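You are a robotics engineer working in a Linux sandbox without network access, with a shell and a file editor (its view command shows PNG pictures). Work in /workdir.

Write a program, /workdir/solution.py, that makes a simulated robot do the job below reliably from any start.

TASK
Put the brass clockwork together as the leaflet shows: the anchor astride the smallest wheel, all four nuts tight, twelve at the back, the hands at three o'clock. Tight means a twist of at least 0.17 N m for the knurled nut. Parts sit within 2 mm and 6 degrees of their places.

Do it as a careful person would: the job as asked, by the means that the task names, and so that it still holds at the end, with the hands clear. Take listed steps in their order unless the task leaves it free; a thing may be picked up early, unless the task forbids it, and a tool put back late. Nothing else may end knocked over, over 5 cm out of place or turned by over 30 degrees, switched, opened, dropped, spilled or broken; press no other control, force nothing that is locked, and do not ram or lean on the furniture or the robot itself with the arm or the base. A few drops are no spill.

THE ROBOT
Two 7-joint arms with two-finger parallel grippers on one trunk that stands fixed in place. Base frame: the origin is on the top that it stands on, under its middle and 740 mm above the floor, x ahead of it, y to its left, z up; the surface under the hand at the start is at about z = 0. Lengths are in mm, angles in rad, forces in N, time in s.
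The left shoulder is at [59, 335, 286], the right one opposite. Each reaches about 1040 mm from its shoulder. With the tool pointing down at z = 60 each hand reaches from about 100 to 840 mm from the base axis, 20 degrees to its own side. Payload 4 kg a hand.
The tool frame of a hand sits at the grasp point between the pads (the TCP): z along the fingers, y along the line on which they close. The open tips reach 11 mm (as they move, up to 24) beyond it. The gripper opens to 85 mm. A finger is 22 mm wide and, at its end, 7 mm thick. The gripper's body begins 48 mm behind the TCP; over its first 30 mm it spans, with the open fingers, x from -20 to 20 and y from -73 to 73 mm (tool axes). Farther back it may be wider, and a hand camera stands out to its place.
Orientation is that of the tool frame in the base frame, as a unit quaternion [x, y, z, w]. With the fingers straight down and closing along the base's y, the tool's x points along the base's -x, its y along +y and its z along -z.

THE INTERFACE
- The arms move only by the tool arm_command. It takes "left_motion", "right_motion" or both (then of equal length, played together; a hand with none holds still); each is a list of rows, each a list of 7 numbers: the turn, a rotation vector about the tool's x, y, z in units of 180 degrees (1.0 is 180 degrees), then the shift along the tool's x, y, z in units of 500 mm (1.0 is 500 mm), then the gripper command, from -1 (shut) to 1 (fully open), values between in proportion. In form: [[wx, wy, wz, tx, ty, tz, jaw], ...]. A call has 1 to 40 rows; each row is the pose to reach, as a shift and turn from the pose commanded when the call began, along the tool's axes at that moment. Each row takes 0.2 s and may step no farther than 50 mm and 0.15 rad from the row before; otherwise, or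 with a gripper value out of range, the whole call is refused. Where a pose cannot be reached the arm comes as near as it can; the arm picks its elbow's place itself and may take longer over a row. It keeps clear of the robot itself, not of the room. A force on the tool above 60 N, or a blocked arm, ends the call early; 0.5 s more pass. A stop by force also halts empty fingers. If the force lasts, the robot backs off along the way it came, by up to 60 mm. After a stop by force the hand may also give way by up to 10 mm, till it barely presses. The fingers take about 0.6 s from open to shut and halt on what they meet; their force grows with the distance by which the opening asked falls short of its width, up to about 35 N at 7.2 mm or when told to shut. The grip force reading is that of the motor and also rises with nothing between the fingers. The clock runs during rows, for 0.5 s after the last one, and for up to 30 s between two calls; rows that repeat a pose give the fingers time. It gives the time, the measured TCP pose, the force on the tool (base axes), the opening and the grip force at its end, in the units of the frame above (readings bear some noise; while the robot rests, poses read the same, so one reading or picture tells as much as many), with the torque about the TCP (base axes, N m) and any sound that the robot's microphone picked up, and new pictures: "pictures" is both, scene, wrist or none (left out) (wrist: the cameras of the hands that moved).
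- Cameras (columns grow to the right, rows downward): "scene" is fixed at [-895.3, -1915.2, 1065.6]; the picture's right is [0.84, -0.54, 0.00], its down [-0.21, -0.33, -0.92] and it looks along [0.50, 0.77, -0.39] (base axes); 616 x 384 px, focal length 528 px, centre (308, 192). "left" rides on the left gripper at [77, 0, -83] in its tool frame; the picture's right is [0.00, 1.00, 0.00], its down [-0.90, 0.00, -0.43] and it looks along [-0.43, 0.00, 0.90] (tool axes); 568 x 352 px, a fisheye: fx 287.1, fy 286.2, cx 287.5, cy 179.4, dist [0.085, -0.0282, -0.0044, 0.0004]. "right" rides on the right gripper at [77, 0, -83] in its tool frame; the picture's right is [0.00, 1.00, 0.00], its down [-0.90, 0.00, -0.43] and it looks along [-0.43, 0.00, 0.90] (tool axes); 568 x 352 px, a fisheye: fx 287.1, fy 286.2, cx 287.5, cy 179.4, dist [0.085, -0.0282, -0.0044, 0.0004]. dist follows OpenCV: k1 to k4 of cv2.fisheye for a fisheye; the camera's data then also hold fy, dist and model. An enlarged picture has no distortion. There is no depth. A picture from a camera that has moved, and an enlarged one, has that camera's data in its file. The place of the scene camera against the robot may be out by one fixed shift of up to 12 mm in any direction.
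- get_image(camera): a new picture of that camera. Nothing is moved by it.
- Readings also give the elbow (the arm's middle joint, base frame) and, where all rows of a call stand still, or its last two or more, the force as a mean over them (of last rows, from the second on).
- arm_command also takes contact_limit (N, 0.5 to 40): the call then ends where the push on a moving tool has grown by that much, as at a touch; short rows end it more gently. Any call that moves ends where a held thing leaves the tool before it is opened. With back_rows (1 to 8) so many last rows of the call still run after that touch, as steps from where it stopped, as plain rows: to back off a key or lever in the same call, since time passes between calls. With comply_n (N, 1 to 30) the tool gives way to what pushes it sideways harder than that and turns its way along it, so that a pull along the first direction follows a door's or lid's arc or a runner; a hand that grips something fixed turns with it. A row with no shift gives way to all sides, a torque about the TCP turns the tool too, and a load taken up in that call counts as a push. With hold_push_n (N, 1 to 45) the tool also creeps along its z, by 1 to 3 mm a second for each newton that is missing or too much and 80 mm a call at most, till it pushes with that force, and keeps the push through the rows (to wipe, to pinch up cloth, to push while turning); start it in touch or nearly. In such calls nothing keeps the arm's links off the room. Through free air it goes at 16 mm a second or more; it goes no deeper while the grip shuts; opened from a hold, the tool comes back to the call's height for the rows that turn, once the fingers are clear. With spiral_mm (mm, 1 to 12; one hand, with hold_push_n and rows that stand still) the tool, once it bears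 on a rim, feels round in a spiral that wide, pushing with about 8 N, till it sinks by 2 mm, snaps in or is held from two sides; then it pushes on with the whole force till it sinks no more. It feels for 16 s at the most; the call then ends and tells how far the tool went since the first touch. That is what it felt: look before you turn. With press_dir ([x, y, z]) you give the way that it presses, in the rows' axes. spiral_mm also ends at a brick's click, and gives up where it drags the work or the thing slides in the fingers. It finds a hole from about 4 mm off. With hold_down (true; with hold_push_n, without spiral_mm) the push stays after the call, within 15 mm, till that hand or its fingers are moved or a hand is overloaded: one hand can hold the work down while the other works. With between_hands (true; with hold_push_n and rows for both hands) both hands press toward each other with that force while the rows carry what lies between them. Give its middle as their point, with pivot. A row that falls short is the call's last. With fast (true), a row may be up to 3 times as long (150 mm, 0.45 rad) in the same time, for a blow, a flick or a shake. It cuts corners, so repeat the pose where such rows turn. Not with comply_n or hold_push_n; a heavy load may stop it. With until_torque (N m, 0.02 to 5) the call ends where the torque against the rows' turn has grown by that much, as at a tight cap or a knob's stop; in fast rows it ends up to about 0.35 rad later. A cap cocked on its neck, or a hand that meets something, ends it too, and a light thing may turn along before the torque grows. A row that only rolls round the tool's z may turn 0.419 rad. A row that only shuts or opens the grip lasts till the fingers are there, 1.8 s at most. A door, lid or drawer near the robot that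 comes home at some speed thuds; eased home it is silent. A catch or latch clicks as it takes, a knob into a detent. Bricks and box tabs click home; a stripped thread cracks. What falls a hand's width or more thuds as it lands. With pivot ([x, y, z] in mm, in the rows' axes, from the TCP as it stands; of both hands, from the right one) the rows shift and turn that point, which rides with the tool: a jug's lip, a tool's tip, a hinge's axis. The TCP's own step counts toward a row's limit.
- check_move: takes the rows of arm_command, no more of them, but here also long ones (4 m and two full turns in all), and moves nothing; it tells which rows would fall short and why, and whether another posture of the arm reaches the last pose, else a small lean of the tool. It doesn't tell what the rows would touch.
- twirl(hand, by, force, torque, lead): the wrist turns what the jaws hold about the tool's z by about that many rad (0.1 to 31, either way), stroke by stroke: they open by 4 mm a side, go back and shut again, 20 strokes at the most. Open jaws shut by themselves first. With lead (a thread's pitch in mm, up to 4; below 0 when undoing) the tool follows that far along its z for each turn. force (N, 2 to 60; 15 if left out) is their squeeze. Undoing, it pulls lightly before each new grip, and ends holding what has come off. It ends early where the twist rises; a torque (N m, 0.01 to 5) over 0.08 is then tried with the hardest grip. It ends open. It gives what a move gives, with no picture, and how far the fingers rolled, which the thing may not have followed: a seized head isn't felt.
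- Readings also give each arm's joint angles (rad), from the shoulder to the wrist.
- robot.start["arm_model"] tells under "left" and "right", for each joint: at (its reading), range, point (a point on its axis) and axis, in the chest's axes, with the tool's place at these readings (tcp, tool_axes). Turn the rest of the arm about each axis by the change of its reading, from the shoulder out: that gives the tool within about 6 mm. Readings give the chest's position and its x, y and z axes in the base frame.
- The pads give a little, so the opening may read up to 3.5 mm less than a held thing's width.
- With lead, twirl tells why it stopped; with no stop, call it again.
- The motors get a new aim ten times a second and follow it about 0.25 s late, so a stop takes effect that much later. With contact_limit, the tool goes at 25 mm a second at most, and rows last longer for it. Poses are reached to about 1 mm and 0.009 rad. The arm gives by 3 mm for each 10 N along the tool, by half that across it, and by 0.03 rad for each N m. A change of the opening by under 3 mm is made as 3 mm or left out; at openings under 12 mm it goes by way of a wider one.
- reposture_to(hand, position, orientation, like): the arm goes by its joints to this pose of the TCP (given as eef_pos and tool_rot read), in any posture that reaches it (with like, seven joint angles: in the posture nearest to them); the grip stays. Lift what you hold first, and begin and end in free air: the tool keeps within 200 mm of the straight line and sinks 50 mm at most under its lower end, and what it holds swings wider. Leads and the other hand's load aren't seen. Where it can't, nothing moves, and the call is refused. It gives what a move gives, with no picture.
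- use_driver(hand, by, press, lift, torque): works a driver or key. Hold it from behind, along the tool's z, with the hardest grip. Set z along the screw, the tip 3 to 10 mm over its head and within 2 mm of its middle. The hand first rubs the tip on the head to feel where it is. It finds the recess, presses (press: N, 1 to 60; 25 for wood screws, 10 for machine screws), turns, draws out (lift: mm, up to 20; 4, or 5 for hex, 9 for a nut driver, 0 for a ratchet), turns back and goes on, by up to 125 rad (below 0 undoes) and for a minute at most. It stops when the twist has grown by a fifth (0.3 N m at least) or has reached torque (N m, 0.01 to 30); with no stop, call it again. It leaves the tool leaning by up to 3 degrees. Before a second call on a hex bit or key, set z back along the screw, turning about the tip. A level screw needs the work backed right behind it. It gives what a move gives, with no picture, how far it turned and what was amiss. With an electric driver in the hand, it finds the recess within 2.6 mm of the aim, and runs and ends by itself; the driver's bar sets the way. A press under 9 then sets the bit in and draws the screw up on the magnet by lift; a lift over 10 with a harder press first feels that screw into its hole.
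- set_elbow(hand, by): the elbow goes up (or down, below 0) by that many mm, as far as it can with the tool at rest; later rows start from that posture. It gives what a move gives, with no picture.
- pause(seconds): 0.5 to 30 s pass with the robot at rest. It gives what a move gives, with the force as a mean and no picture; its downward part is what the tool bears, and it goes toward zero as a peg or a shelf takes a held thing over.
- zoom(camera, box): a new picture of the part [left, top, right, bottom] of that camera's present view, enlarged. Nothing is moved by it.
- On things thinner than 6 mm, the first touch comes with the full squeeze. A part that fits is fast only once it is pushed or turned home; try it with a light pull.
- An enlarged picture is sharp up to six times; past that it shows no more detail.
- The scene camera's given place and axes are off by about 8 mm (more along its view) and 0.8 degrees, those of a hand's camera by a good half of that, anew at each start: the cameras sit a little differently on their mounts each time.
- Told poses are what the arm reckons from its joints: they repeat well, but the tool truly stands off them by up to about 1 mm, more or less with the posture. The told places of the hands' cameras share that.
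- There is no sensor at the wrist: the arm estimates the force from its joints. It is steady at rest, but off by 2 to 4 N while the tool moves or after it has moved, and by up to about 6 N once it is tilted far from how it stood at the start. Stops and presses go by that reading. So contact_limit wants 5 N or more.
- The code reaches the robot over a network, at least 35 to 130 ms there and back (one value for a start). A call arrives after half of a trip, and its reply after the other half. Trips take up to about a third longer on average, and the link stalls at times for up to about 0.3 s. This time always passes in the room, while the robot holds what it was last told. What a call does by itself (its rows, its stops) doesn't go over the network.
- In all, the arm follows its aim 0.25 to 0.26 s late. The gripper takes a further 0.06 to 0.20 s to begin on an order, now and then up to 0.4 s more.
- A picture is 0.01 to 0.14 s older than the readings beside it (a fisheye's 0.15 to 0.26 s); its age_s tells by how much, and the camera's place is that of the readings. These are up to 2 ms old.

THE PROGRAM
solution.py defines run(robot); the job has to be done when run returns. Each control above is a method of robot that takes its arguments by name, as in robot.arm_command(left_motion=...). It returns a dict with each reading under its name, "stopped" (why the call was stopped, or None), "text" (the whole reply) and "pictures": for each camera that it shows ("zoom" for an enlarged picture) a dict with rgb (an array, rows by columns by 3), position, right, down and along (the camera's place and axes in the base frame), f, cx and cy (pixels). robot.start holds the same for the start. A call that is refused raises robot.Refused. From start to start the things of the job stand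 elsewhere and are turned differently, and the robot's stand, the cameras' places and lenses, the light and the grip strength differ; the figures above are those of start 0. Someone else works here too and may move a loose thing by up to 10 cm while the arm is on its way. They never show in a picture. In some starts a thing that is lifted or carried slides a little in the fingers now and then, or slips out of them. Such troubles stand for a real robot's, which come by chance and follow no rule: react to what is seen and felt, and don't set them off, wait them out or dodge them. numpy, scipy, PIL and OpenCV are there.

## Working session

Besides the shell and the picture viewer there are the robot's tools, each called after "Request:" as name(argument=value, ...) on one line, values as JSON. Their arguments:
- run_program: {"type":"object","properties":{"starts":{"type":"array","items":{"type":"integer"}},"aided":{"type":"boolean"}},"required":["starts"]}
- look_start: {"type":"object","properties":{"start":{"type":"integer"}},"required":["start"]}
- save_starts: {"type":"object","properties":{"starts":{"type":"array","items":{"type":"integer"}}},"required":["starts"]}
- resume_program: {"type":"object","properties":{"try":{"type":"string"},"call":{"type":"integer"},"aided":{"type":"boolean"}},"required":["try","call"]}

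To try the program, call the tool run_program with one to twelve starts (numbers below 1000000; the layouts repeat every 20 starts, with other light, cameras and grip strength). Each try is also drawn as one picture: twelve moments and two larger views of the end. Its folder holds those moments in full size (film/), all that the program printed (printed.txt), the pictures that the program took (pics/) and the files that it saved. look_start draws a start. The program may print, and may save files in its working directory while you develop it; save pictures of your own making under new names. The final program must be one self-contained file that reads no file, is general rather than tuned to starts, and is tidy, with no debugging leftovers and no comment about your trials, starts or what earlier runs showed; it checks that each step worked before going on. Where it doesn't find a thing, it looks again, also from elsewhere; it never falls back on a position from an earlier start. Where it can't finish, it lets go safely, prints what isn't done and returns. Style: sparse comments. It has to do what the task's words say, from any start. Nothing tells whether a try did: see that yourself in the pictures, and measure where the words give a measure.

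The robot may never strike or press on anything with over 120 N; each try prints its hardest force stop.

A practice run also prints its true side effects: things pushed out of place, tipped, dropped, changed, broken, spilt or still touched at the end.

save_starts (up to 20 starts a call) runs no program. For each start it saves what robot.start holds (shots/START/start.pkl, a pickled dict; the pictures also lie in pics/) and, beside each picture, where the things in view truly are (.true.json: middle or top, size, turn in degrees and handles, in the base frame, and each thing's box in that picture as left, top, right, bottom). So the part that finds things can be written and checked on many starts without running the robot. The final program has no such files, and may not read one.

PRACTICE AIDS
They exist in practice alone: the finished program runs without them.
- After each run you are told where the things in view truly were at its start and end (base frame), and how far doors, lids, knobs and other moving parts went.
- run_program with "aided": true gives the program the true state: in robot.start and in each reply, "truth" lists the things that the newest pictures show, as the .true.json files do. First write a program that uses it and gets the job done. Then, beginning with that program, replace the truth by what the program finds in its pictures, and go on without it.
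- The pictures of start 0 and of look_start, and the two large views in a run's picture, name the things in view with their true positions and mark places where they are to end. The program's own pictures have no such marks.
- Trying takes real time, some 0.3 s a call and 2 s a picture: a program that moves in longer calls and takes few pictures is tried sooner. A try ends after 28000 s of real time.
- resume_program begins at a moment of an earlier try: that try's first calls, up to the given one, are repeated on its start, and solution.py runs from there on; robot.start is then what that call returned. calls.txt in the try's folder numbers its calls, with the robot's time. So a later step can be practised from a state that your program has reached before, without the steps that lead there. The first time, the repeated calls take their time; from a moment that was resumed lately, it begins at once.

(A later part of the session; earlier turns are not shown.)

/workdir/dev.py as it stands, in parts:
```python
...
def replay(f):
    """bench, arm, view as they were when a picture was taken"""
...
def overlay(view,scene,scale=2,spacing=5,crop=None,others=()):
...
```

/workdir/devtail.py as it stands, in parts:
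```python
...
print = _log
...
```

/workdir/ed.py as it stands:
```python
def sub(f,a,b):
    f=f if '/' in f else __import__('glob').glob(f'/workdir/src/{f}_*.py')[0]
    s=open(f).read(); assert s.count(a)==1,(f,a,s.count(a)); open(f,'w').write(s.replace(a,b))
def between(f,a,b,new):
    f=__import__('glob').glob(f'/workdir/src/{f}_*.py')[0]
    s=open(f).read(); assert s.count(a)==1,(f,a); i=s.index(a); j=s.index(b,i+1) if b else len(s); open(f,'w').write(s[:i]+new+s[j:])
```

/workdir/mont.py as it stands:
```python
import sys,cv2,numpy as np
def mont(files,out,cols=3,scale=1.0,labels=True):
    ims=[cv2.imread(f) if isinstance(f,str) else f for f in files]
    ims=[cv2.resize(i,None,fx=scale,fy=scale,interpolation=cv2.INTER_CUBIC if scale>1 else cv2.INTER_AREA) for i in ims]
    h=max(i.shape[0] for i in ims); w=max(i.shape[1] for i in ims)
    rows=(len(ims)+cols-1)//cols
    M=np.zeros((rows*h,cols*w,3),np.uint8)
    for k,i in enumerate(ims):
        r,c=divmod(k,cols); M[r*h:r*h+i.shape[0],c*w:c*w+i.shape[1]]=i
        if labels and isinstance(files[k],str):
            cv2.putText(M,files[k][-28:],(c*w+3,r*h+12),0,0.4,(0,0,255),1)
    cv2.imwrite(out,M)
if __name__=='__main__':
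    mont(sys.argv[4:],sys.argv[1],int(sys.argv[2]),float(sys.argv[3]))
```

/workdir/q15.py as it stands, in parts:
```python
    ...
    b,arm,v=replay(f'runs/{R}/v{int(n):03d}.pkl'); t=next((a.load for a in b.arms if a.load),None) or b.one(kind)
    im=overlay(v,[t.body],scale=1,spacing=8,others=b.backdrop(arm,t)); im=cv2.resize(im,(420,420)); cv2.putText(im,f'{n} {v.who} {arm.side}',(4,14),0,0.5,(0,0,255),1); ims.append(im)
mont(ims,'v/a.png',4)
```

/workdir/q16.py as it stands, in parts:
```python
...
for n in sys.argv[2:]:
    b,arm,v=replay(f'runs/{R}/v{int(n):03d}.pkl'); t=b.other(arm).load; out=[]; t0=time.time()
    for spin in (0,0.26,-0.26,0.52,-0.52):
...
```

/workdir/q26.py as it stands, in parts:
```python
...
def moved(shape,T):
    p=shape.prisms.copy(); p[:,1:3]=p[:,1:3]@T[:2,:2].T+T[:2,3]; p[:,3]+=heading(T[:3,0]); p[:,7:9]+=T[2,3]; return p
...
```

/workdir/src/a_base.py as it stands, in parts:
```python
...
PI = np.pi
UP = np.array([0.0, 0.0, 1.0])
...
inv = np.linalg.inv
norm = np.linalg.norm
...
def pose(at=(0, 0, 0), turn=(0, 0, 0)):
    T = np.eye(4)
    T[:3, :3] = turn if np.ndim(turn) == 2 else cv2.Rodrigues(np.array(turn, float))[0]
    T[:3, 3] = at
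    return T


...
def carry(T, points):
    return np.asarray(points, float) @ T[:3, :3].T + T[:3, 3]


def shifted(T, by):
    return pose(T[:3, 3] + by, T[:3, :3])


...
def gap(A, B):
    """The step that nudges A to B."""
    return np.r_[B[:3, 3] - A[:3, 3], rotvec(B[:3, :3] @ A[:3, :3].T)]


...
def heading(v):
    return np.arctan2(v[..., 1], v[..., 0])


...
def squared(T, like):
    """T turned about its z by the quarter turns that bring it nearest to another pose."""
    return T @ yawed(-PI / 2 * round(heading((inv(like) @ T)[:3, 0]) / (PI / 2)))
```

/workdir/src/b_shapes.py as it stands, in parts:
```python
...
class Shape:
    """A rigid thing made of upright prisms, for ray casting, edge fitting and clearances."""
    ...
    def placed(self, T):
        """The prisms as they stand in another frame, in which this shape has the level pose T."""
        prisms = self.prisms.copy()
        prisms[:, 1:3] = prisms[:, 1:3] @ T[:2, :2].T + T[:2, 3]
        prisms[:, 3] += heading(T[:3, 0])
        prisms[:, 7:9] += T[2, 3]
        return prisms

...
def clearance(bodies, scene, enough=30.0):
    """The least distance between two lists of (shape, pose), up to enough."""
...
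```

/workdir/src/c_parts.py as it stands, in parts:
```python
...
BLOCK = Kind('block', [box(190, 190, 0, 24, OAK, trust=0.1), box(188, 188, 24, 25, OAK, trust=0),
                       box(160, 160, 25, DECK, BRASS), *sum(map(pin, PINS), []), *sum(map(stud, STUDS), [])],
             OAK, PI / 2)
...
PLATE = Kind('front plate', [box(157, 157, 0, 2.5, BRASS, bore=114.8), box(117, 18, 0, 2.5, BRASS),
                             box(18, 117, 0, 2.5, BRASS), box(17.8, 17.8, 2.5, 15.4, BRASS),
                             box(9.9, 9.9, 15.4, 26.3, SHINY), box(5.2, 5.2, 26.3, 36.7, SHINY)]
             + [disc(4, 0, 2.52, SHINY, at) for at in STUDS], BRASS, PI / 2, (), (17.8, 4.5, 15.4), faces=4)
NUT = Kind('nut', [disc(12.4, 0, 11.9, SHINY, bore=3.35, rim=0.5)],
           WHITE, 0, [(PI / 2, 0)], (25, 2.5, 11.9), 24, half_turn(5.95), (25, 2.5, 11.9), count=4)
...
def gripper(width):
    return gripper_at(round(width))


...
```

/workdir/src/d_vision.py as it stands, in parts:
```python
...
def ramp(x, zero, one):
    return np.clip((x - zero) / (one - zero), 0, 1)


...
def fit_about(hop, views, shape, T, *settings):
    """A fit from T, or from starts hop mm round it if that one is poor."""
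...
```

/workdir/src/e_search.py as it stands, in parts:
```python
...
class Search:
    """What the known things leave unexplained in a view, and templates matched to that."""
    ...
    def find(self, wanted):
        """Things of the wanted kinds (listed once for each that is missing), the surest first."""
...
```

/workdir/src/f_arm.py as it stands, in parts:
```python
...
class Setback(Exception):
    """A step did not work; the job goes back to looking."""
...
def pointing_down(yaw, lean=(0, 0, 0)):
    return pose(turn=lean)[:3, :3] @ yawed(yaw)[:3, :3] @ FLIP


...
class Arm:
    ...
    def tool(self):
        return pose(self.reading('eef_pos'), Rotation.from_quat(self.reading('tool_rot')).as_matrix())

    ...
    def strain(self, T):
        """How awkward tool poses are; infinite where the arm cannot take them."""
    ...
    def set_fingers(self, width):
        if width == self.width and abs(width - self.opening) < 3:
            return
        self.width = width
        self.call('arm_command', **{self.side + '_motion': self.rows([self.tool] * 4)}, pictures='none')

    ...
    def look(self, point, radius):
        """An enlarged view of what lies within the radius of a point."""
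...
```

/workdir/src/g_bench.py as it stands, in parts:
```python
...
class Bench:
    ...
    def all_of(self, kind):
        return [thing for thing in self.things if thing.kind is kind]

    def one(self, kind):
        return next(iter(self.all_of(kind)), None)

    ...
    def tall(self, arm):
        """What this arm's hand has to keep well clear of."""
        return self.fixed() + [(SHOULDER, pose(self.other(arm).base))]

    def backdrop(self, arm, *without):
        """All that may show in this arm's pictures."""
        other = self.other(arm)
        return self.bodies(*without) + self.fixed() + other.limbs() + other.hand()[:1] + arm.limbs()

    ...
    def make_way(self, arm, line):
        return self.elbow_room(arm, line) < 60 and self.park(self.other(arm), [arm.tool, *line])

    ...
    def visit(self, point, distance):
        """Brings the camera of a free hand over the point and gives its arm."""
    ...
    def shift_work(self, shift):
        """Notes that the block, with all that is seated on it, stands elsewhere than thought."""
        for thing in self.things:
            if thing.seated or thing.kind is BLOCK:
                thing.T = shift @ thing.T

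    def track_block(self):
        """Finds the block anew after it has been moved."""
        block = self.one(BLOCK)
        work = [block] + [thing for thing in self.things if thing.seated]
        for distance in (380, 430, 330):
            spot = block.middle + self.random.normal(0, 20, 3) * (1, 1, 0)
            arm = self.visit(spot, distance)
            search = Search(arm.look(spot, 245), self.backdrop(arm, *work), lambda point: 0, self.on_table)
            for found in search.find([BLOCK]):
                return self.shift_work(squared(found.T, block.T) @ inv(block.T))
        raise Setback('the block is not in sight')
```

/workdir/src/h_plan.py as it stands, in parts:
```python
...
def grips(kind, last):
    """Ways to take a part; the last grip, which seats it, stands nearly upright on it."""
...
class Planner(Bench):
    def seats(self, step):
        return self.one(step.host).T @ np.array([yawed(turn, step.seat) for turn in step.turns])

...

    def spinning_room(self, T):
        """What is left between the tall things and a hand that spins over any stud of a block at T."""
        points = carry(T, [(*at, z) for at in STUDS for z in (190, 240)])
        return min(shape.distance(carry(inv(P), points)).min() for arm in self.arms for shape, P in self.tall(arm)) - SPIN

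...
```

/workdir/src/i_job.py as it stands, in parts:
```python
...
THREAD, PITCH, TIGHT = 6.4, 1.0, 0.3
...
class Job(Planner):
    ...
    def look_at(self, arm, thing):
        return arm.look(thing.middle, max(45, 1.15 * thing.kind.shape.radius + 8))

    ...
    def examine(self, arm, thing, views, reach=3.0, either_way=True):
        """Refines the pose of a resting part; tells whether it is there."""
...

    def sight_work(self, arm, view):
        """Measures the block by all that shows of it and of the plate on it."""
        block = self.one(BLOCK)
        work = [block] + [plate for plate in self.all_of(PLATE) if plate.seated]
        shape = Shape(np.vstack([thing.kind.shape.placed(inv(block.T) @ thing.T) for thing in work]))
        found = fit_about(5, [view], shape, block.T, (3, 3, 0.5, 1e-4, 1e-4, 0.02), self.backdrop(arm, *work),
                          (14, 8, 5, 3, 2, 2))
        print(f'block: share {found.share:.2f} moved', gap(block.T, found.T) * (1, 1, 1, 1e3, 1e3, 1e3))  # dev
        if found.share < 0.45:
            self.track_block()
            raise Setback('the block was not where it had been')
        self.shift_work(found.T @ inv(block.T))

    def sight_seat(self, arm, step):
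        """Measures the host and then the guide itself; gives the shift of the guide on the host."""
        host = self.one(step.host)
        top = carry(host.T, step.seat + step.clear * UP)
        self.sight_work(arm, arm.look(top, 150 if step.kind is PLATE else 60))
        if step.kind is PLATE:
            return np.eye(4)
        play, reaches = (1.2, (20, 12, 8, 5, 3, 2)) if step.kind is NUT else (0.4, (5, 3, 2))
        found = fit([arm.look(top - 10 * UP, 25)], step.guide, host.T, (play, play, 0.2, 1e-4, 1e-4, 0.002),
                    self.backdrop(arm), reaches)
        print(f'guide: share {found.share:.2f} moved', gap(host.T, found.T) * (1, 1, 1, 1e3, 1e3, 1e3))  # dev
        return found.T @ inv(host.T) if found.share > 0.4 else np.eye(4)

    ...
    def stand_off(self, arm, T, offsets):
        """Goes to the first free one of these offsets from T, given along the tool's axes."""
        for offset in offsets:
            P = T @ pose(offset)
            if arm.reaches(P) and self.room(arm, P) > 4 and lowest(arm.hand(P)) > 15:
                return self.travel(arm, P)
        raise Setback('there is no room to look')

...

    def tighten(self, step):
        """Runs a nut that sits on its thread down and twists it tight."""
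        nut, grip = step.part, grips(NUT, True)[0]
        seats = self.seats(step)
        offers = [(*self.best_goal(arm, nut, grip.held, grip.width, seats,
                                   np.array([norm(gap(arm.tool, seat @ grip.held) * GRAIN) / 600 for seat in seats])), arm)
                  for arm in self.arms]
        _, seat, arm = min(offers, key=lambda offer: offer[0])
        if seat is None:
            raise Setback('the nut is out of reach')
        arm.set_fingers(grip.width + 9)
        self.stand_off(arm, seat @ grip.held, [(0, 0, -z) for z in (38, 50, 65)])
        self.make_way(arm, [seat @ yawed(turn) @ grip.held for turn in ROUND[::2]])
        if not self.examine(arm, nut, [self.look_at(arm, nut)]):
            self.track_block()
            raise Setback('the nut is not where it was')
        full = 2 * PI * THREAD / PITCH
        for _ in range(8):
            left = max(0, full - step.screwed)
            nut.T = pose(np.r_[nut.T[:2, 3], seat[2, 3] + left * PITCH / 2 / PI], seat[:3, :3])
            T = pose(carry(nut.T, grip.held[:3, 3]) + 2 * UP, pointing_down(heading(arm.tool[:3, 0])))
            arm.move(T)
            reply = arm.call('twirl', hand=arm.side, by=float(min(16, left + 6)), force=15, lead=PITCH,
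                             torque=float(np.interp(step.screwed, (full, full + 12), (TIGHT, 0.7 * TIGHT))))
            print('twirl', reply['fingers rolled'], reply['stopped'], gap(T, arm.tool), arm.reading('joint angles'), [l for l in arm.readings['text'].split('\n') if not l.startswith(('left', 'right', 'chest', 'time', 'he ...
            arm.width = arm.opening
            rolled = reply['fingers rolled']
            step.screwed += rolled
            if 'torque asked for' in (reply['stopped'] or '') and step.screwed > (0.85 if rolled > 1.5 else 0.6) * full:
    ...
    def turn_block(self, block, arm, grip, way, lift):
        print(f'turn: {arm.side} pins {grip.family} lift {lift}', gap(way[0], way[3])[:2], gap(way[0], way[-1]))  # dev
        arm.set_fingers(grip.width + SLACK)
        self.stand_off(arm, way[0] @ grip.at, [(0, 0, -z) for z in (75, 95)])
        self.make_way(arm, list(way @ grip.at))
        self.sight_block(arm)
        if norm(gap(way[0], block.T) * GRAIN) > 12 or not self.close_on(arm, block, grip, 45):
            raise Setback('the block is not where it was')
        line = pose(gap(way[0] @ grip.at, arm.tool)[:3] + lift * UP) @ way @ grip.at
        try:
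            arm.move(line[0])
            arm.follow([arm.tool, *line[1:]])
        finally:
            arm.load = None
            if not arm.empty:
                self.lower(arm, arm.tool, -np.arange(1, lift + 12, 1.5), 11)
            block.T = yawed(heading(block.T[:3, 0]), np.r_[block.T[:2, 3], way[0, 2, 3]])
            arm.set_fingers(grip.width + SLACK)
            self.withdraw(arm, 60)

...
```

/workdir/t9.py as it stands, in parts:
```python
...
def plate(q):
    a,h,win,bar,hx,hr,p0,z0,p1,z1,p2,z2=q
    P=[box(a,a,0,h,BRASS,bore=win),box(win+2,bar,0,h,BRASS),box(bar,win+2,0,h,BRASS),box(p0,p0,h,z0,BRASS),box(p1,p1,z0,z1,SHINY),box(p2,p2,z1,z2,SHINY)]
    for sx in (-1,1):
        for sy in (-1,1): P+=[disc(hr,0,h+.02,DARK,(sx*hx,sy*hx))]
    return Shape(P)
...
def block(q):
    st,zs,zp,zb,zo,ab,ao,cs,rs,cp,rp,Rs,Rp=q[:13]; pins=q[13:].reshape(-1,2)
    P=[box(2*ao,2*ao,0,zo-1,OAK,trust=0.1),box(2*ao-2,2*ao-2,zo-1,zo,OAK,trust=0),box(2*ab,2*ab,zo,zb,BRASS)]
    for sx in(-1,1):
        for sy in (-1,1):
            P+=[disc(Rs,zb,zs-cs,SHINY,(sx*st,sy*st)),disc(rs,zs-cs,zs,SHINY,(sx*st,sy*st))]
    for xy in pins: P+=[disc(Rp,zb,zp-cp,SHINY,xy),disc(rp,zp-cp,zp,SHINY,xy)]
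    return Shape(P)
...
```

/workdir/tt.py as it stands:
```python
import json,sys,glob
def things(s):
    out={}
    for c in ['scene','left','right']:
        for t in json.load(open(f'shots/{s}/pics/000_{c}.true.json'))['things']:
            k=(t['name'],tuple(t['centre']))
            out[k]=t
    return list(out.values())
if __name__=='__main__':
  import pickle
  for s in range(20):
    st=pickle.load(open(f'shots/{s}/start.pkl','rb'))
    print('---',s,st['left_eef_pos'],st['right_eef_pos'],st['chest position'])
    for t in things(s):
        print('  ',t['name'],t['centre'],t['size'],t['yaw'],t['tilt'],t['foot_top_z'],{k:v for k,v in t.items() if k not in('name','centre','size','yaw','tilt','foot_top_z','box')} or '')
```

```bash
cd /workdir; ./lg 034 | cut -c1-140 | grep -v twirl | head -30; sed -n '/checkpoint 12/,/checkpoint 14/p' runs/033_start136/log.txt | cut -c1-170 | grep -v -E 'take_stock|approach'
```

```text
1111.0  1341 == checkpoint 12 after call 407
1111.0  1343 plan nut: direct 2.6 relay inf
1121.0  1350 nut: share 0.78 presence 0.98 tilt 0.000 moved [-0.21 -0.43  0.62  0.01  0.    0.  ]
1123.3  1352 nut: share 0.78 presence 0.97 tilt 0.000 moved [-0.33 -0.26  1.06 -0.   -0.   -0.  ]
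1123.3  1352 grip: left last True lean 0.00 tool 0.00
1128.5  1356 gripped 24.4 19.7 [1.2, 0.8, 1.2] [-0.61 -0.08  0.03  0.   -0.    0.  ]
1134.5  1365 nut in hand: share 0.70 0.70 moved [ 0.14  0.41  0.11  0.    0.01 -0.  ]
1134.5  1366 block: share 0.70 moved [1.43 0.94 0.11 0.   0.   1.64]
1134.5  1367 guide: share 0.86 moved [-0.84  0.07  0.01  0.   -0.    0.14]
1139.6  1379 lowered True [ 0.23 -0.13  9.13 -0.   -0.01  0.  ] [-0.3, -0.1, 0.5]
1146.5  1404 felt [ 0.43  1.37  8.23 -0.01 -0.01 -0.  ] [3.0, 3.8, 1.7] ['the left tool went since the first touch: [0.4, 1.5, -1.1]', 'stop
1149.4  1408 nut: share 0.80 presence 0.99 tilt 0.000 moved [-0.58  0.81  1.44  0.    0.    0.  ]
1149.4  1408 confirm [-0.58  0.81  1.44  0.    0.   -0.  ]
1151.1  1410 nut: share 0.78 presence 1.00 tilt 0.000 moved [ 0.08 -0.07  1.45  0.    0.   -0.  ]
1350.5  1818 == checkpoint 13 after call 440
1350.5  1820 plan nut: direct 3.0 relay inf
1361.5  1829 nut: share 0.75 presence 0.97 tilt 0.000 moved [0.29 0.32 0.65 0.05 0.   0.  ]
1363.7  1831 nut: share 0.78 presence 0.98 tilt 0.000 moved [-0.28 -0.19  0.09 -0.   -0.    0.  ]
1363.7  1831 grip: left last True lean 0.00 tool 0.00
1369.1  1835 gripped 24.8 19.8 [2.1, -3.2, 1.0] [ 0.45  0.03 -0.09 -0.   -0.    0.01]
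1373.5  1841 nut in hand: share 0.74 0.74 moved [-0.43  0.45  0.01 -0.    0.   -0.  ]
1373.5  1842 block: share 0.67 moved [-0.51  1.91  0.24  0.    0.   -9.21]
1373.5  1843 guide: share 0.81 moved [-0.96  0.16  0.01 -0.   -0.   -0.2 ]
1380.0  1852 lowered True [ 0.03 -0.66  7.55 -0.   -0.   -0.01] [-0.7, -2.5, 2.7]
1382.9  1856 nut: share 0.79 presence 0.99 tilt 0.000 moved [-1.21 -0.16  0.79  0.    0.    0.  ]
1382.9  1856 confirm [-1.21 -0.16  0.79  0.    0.   -0.01]
1384.6  1858 nut: share 0.78 presence 0.99 tilt 0.000 moved [-0.04 -0.04  1.27 -0.    0.   -0.  ]
1608.2  2336 == checkpoint 14 after call 473
1074.2  1534 == checkpoint 12 after call 382
1074.2  1536 plan nut: direct 2.9 relay inf
1086.6  1545 nut: share 0.84 presence 1.00 tilt 0.000 moved [-0.04 -0.26  1.32 -0.02  0.01  0.  ]
1088.8  1547 nut: share 0.80 presence 1.00 tilt 0.000 moved [-0.03 -0.05 -0.12  0.   -0.   -0.  ]
1088.8  1547 grip: right last True lean 0.00 tool 0.00
1097.0  1552 gripped 0.0 25.8 [-1.0, -1.2, 0.2] [ 0.34 -0.63  0.27 -0.01  0.   -0.  ]
1098.8  1553 missed [ 0.34 -0.63  0.37 -0.01  0.   -0.  ]
1103.6  1556    [v098 search_near right]
1103.6  1557 Setback: the nut is not where the fingers went
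1103.6  1559 plan nut: direct 4.1 relay inf
1107.8  1563 nut: share 0.81 presence 1.00 tilt 0.000 moved [ 0.22 -0.32  1.26 -0.04 -0.03 -0.  ]
1110.1  1565 nut: share 0.75 presence 1.00 tilt 0.000 moved [ 0.04 -0.08  0.54 -0.   -0.   -0.  ]
1110.1  1565 grip: right last True lean 0.15 tool 0.15
1115.9  1569 gripped 24.4 34.1 [0.7, -1.0, 1.5] [-0.07 -0.45 -0.05 -0.   -0.   -0.01]
1124.2  1578    [v102 gauge right]
1124.2  1578 nut in hand: share 0.70 0.70 moved [ 0.56  1.03  0.06  0.    0.01 -0.  ]
1124.2  1579    [v103 sight_seat right]
1124.2  1579 block: share 0.88 moved [ 1.19 -0.37  0.05 -0.   -0.   -0.23]
1124.2  1580    [v104 sight_seat right]
1124.2  1580 guide: share 0.83 moved [-0.09  0.25  0.01  0.    0.   -0.03]
1132.3  1589 lowered True [ 0.17 -0.26  7.86  0.    0.   -0.  ] [0.2, -2.6, 0.8]
1135.3  1593    [v105 sits_right right]
1135.3  1593 nut: share 0.79 presence 0.99 tilt 0.000 moved [-0.17 -0.12  0.84 -0.    0.   -0.  ]
1135.3  1593 confirm [-0.17 -0.12  0.84  0.    0.   -0.  ]
1137.9  1596    [v106 tighten right]
1137.9  1596 nut: share 0.82 presence 0.99 tilt 0.000 moved [-0.3   0.59  0.83  0.    0.    0.  ]
1205.4  1731 twirl 16.005 None [-0.28  1.   -3.06  0.   -0.01  2.85] [1.773, 0.897, 1.838, 2.485, -0.948, 1.196, -2.485] ['fingers rolled: 16.005', 'strokes: 6']
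1265.9  1858 twirl 13.265 None [-1.08  1.6  -2.32  0.01 -0.   -0.7 ] [1.731, 1.056, 1.957, 2.494, -0.976, 1.374, -3.061] ['fingers rolled: 13.265', 'strokes: 5']
1320.8  1978 twirl 8.29 the twist at the wrist rose to the torque asked for [-0.58  0.9  -1.4  -0.   -0.    1.37] [1.798, 0.752, 1.712, 2.492, -0.922, 1.019, -1.93] ['fin
1322.1  1979 == checkpoint 13 after call 432
1322.1  1980 plan nut: direct 3.9 relay inf
1351.9  2006 nut: share 0.84 presence 1.00 tilt 0.000 moved [-0.95 -1.19  0.99 -0.04 -0.03 -0.  ]
1354.1  2008 nut: share 0.75 presence 1.00 tilt 0.000 moved [-0.02 -0.09  0.49  0.    0.    0.  ]
1354.1  2008 grip: right last True lean 0.15 tool 0.15
1359.4  2012 gripped 24.8 34.9 [-0.3, -0.4, 1.8] [ 0.14  0.01  0.02 -0.   -0.   -0.01]
1366.1  2020    [v110 gauge right]
1366.1  2020 nut in hand: share 0.69 0.69 moved [-1.09  1.4   0.14  0.    0.01 -0.  ]
1366.1  2021    [v111 sight_seat right]
1366.1  2021 block: share 0.24 moved [ 5.38  1.54  0.06 -0.    0.   16.67]
1375.4  2032    [v112 track_block left]
1377.4  2035    [v113 track_block left]
1379.7  2038    [v114 track_block left]
1379.7  2038 Setback: the block is not in sight
1389.0  2049    [v115 gauge right]
1389.0  2049 nut in hand: share 0.66 0.66 moved [ 0.28 -0.24  0.05 -0.    0.01  0.  ]
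1389.0  2050    [v116 sight_seat right]
1389.0  2050 block: share 0.25 moved [ 5.62  1.84  0.08 -0.    0.   17.02]
1398.4  2061    [v117 track_block left]
1400.4  2063    [v118 track_block left]
1402.8  2067    [v119 track_block left]
1402.8  2068 Setback: the block was not where it had been
1412.5  2079    [v120 gauge right]
1412.5  2079 nut in hand: share 0.74 0.74 moved [-0.89 -0.21  0.08 -0.    0.01  0.  ]
1412.5  2080    [v121 sight_seat right]
1412.5  2080 block: share 0.81 moved [-6.66  3.43  0.18 -0.   -0.   -2.53]
1412.5  2082    [v122 sight_seat right]
1412.5  2082 guide: share 0.73 moved [-0.32  0.43  0.   -0.   -0.   -0.14]
1416.9  2089 lowered True [ 0.39  0.17  7.43 -0.    0.   -0.  ] [-1.3, -0.7, 1.1]
1419.9  2093    [v123 sits_right right]
1419.9  2093 nut: share 0.79 presence 1.00 tilt 0.000 moved [-0.21  0.42  0.84  0.    0.    0.  ]
1419.9  2093 confirm [-0.21  0.42  0.84 -0.   -0.   -0.  ]
1434.0  2104    [v124 tighten left]
1434.0  2104 nut: share 0.83 presence 0.99 tilt 0.000 moved [-0.52  0.73  0.48  0.    0.    0.  ]
1499.0  2248 twirl 16.005 None [ 0.   -0.34 -1.71 -0.   -0.01  2.85] [1.127, 1.11, -0.543, 0.723, 0.494, 1.405, 2.19] ['fingers rolled: 16.005', 'strokes: 6']
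1572.3  2402 twirl 16.005 None [ 0.    0.06 -3.46  0.    0.01 -0.3 ] [1.107, 1.119, -0.592, 0.738, 0.531, 1.395, 2.475] ['fingers rolled: 16.005', 'strokes: 6']
1614.5  2500 twirl 6.196 the twist at the wrist rose to the torque asked for [-1.   -0.14 -0.81 -0.    0.    0.79] [1.138, 1.086, -0.457, 0.764, 0.407, 1.351, 1.728] ['fi
1615.9  2501 == checkpoint 14 after call 495
```

```bash
cd /workdir; cat > q28.py <<'E'
from dev import *
import builtins; P=builtins.print
R=sys.argv[1]; ims=[]
for n in sys.argv[2:]:
    b,arm,v=replay(f'runs/{R}/v{int(n):03d}.pkl'); block=b.one(BLOCK)
    work=[block]+[p for p in b.all_of(PLATE) if p.seated]
    shape=Shape(np.vstack([t.kind.shape.placed(inv(block.T)@t.T) for t in work]))
    im=overlay(v,[(shape,block.T)],scale=1,spacing=8,others=b.backdrop(arm,*work)); im=cv2.resize(im,(520,520)); cv2.putText(im,f'{n} {v.who} {arm.side}',(4,14),0,0.5,(0,0,255),1); ims.append(im)
    P(n,block.T[:3,3],heading(block.T[:3,0]),gap(np.eye(4),inv(block.T)@work[-1].T))
mont(ims,'v/a.png',3)
E
python q28.py 033_start136 111 112 121
```

```text
111 [ 301.76 -248.05    0.51] -1.5660367447984027 [-0.65  0.51 79.   -0.    0.    0.  ]
112 [ 301.76 -248.05    0.51] -1.5660367447984027 [-0.65  0.51 79.   -0.    0.    0.  ]
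121 [ 322.45 -249.45    0.26] -1.5472838874163677 [-0.65  0.51 79.   -0.    0.    0.  ]
```

View /workdir/v/a.png

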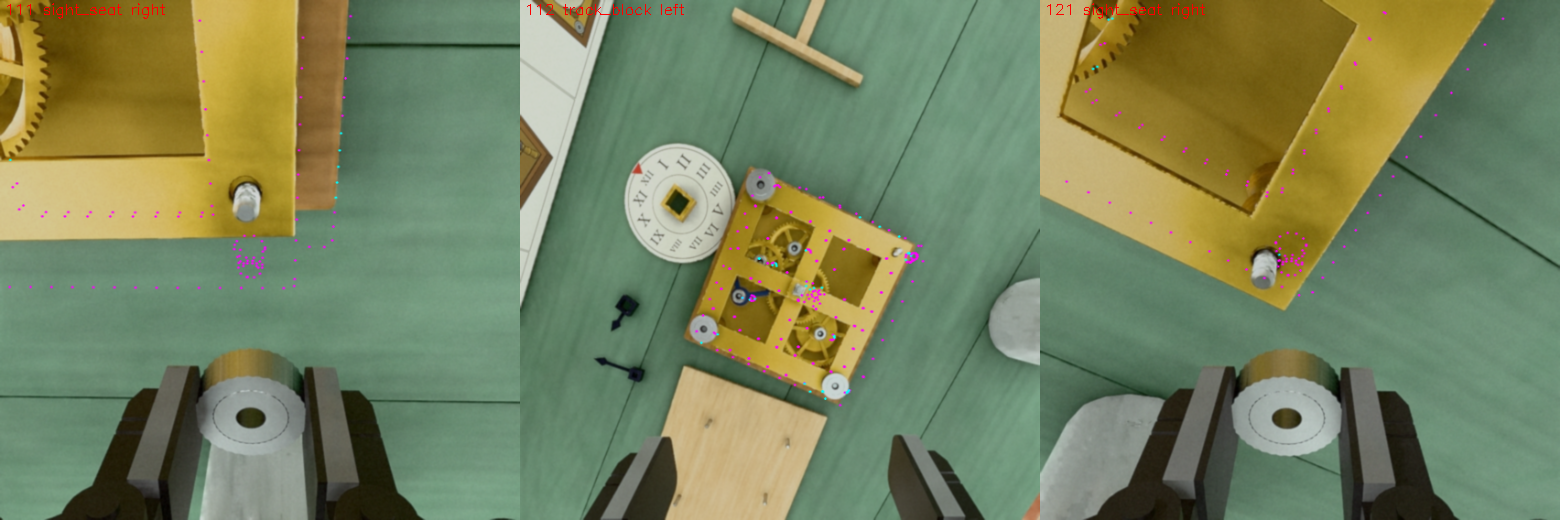

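```bash
cd /workdir; python - <<'E'
from ed import *
between('i','    def sight_work(self, arm, view):','    def sight_seat','''    def sight_work(self, arm, view):
        """Measures the block from close by."""
        block = self.one(BLOCK)
        found = self.fit_work(arm, view, block.T, 5)
        print(f'block: share {found.share:.2f} moved', gap(block.T, found.T) * (1, 1, 1, 1e3, 1e3, 1e3))  # dev
        if found.share < 0.45:
            self.track_block()
            raise Setback('the block was not where it had been')
        self.shift_work(found.T @ inv(block.T))

''')
between('g','    def track_block(self):',None,'''    def fit_work(self, arm, view, T, hop):
        """Fits the block, from round the pose T, by all that shows of it and of the plate on it."""
        block = self.one(BLOCK)
        work = [block] + [plate for plate in self.all_of(PLATE) if plate.seated]
        shape = Shape(np.vstack([thing.kind.shape.placed(inv(block.T) @ thing.T) for thing in work]))
        return fit_about(hop, [view], shape, T, (0.6 * hop, 0.6 * hop, 0.5, 1e-4, 1e-4, 0.004 * hop),
                         self.backdrop(arm, *work), (14, 8, 5, 3, 2, 2))

    def track_block(self):
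        """Finds the block anew after it has been moved."""
        block = self.one(BLOCK)
        work = [block] + [thing for thing in self.things if thing.seated]
        for distance in (380, 430, 330):
            spot = block.middle + self.random.normal(0, 20, 3) * (1, 1, 0)
            arm = self.visit(spot, distance)
            view = arm.look(spot, 245)
            finds = Search(view, self.backdrop(arm, *work), lambda point: 0, self.on_table).find([BLOCK])
            starts = [squared(find.T, block.T) for find in finds] + [block.T]
            best = max((self.fit_work(arm, view, T, 14) for T in starts), key=lambda found: found.share)
            print(f'track: {len(finds)} share {best.share:.2f}', gap(block.T, best.T))  # dev
            if best.share > 0.5 or finds:
                return self.shift_work((best.T if best.share > 0.5 else starts[0]) @ inv(block.T))
        raise Setback('the block is not in sight')
''')
between('i','    def tighten(self, step):','        full = 2 * PI * THREAD / PITCH','''    def tighten(self, step):
        """Runs a nut that sits on its thread down and twists it tight."""
        nut, grip = step.part, grips(NUT, True)[0]
        arm, stroke = self.plan_twirl(carry(nut.T, grip.held[:3, 3]), grip.width + 9)
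        arm.set_fingers(grip.width + 9)
        self.stand_off(arm, stroke[0], [(0, 0, -z) for z in (38, 50, 65)])
        self.make_way(arm, stroke)
        if not self.examine(arm, nut, [self.look_at(arm, nut)]):
            self.track_block()
            raise Setback('the nut is not where it was')
        seat = self.seats(step)[0]
''')
sub('i',"2 * UP, pointing_down(heading(arm.tool[:3, 0])))","2 * UP, stroke[0][:3, :3])")
sub('i',"-np.arange(1, lift + 12, 1.5), 11)","-np.arange(1, lift + 25, 1.5), 11)")
sub('h','''    def spinning_room(self, T):''','''    def plan_twirl(self, at, width):
        """An arm and the poses of the clockwise half turn, well within its wrist's range, through which it twirls at a point."""
        offers = []
        for arm, middle in itertools.product(self.arms, (0, 0.5, -0.5)):
            stroke = [pose(at, pointing_down(heading(at - arm.base) + middle + roll)) for roll in np.linspace(PI / 2, -PI / 2, 7)]
            room = clearance([(gripper(width), T) for T in stroke], self.tall(arm), 35)
            cost = 3 * arm.strain(stroke).max() + 20 * ramp(room, 30, -10) + norm(arm.tool[:3, 3] - at) / 600
            offers.append((cost + 4 * self.shake * self.random.random(), arm, stroke))
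        cost, arm, stroke = min(offers, key=lambda offer: offer[0])
        if not np.isfinite(cost):
            raise Setback('the nut is out of reach')
        return arm, stroke

    def spinning_room(self, T):''')
E
grep -n "def find" -A32 src/e_search.py | head -70; cat > q29.py <<'E'
from dev import *
import builtins; P=builtins.print
for n in (112,113,114,117,118,119):
    b,arm,v=replay(f'runs/033_start136/v{n:03d}.pkl'); block=b.one(BLOCK)
    for off in ((0,0,0),(-12,10,0),(30,-8,0)):
        F=b.fit_work(arm,v,shifted(block.T,off),14); P(n,off,'%.2f'%F.share,gap(block.T,F.T),end=' | ')
    P()
E
python q29.py
```

```text
118:    def find(self, wanted):
119-        """Things of the wanted kinds (listed once for each that is missing), the surest first."""
120-        wanted, found = list(wanted), []
121-        for count, needed in ((1, SURE), (None, 0.5)):
122-            offers = [self.best(kind, seed, poses) for kind in dict.fromkeys(wanted)
123-                      for seed in self.seeds(kind) for poses in stances(kind)[:count]]
124-            for thing in sorted(filter(None, offers), key=lambda thing: -thing.score):
125-                if thing.score < needed:
126-                    break
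127-                if thing.kind in wanted and all(norm(thing.middle - other.middle) > 20 for other in found):
128-                    found.append(thing)
129-                    wanted.remove(thing.kind)
130-                    self.scene.append(thing.body)
131-                    self.explain([thing.body])
132-        return found
133-
134-
135:def find_leaflet(views, on_table):
136-    """The leaflet's pose, from the longest straight border of white on green well inside the table."""
137-    points, inward = [], []
138-    for view in views:
139-        green, white = (cv2.GaussianBlur(view.paints[..., k], (0, 0), 1.5) for k in (TABLE, WHITE))
140-        v, u = np.nonzero((green > 0.4) & (white > 0.25) & view.downward)
141-        uv, slope = np.c_[u, v].astype(float), np.dstack(np.gradient(green)[::-1])[v, u]
142-        points.append(view.onto(uv, 0))
143-        inward.append(view.onto(uv - unit(slope), 0) - points[-1])
144-    points, inward = np.vstack(points), np.vstack(inward)
145-    inside = np.array([on_table(p) > 70 for p in points], bool)
146-    points, inward, best = points[inside], inward[inside], (32, None)
147-    for angle in np.arange(0, 2 * PI, 0.015):
148-        local = carry(yawed(-angle), points[inward @ flat(angle) > 0])
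149-        if len(local) < 50:
150-            continue
151-        cells = np.histogram2d(local[:, 0], local[:, 1], 240, [(-1200, 1200)] * 2)[0] > 0
152-        cells = cells[1:] | cells[:-1]
153-        lengths = ndimage.uniform_filter1d(cells.astype(float), 42, axis=1) * 42
154-        i, j = np.unravel_index(lengths.argmax(), lengths.shape)
155-        if lengths[i, j] > best[0]:
156-            near = (np.abs(local[:, :2] - (10 * i - 1190, 10 * j - 1200)) < (10, 230)).all(1)
157-            best = lengths[i, j], carry(yawed(angle), local[near]), angle
158-    if best[1] is None:
159-        return None
160-    *along, x, y = cv2.fitLine(best[1][:, :2].astype(np.float32), cv2.DIST_HUBER, 0, 0.1, 0.001).ravel()
161-    foot = yawed(best[2] + wrap(heading(np.array(along)) - PI / 2 - best[2], PI), (x, y, 0))
162-    ends = np.percentile(carry(inv(foot), best[1])[:, 1], (0.5, 99.5))
163-    return foot @ pose((0, ends.mean(), 0))
112 (0, 0, 0) 0.79 [12.95  2.28 -0.07  0.   -0.    0.02] | 112 (-12, 10, 0) 0.79 [12.95  2.28 -0.07  0.   -0.    0.02] | 112 (30, -8, 0) 0.79 [12.96  2.28 -0.07  0.   -0.    0.02] | 
113 (0, 0, 0) 0.80 [13.47  2.36 -0.   -0.    0.    0.02] | 113 (-12, 10, 0) 0.51 [ 7.23  2.18  0.   -0.    0.    0.01] | 113 (30, -8, 0) 0.79 [13.47  2.36 -0.01 -0.   -0.    0.02] | 
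114 (0, 0, 0) 0.78 [13.04  2.66  0.1   0.    0.    0.02] | 114 (-12, 10, 0) 0.57 [ 8.5   2.47  0.06 -0.    0.    0.02] | 114 (30, -8, 0) 0.53 [13.12 -1.77 -0.03 -0.   -0.    0.02] | 
117 (0, 0, 0) 0.76 [13.13  2.15  0.14 -0.    0.    0.02] | 117 (-12, 10, 0) 0.50 [ 6.37  1.97  0.01 -0.    0.    0.02] | 117 (30, -8, 0) 0.51 [13.12 -1.94 -0.06 -0.    0.    0.01] | 
118 (0, 0, 0) 0.79 [13.07  2.26  0.02 -0.   -0.    0.02] | 118 (-12, 10, 0) 0.80 [13.08  2.26  0.   -0.   -0.    0.02] | 118 (30, -8, 0) 0.80 [13.08  2.25  0.03 -0.   -0.    0.02] | 
119 (0, 0, 0) 0.69 [13.28  2.18  0.01 -0.   -0.    0.02] | 119 (-12, 10, 0) 0.41 [11.1   4.06 -0.04  0.    0.   -0.04] | 119 (30, -8, 0) 0.43 [19.44  2.23 -0.01 -0.   -0.    0.01] | 
```

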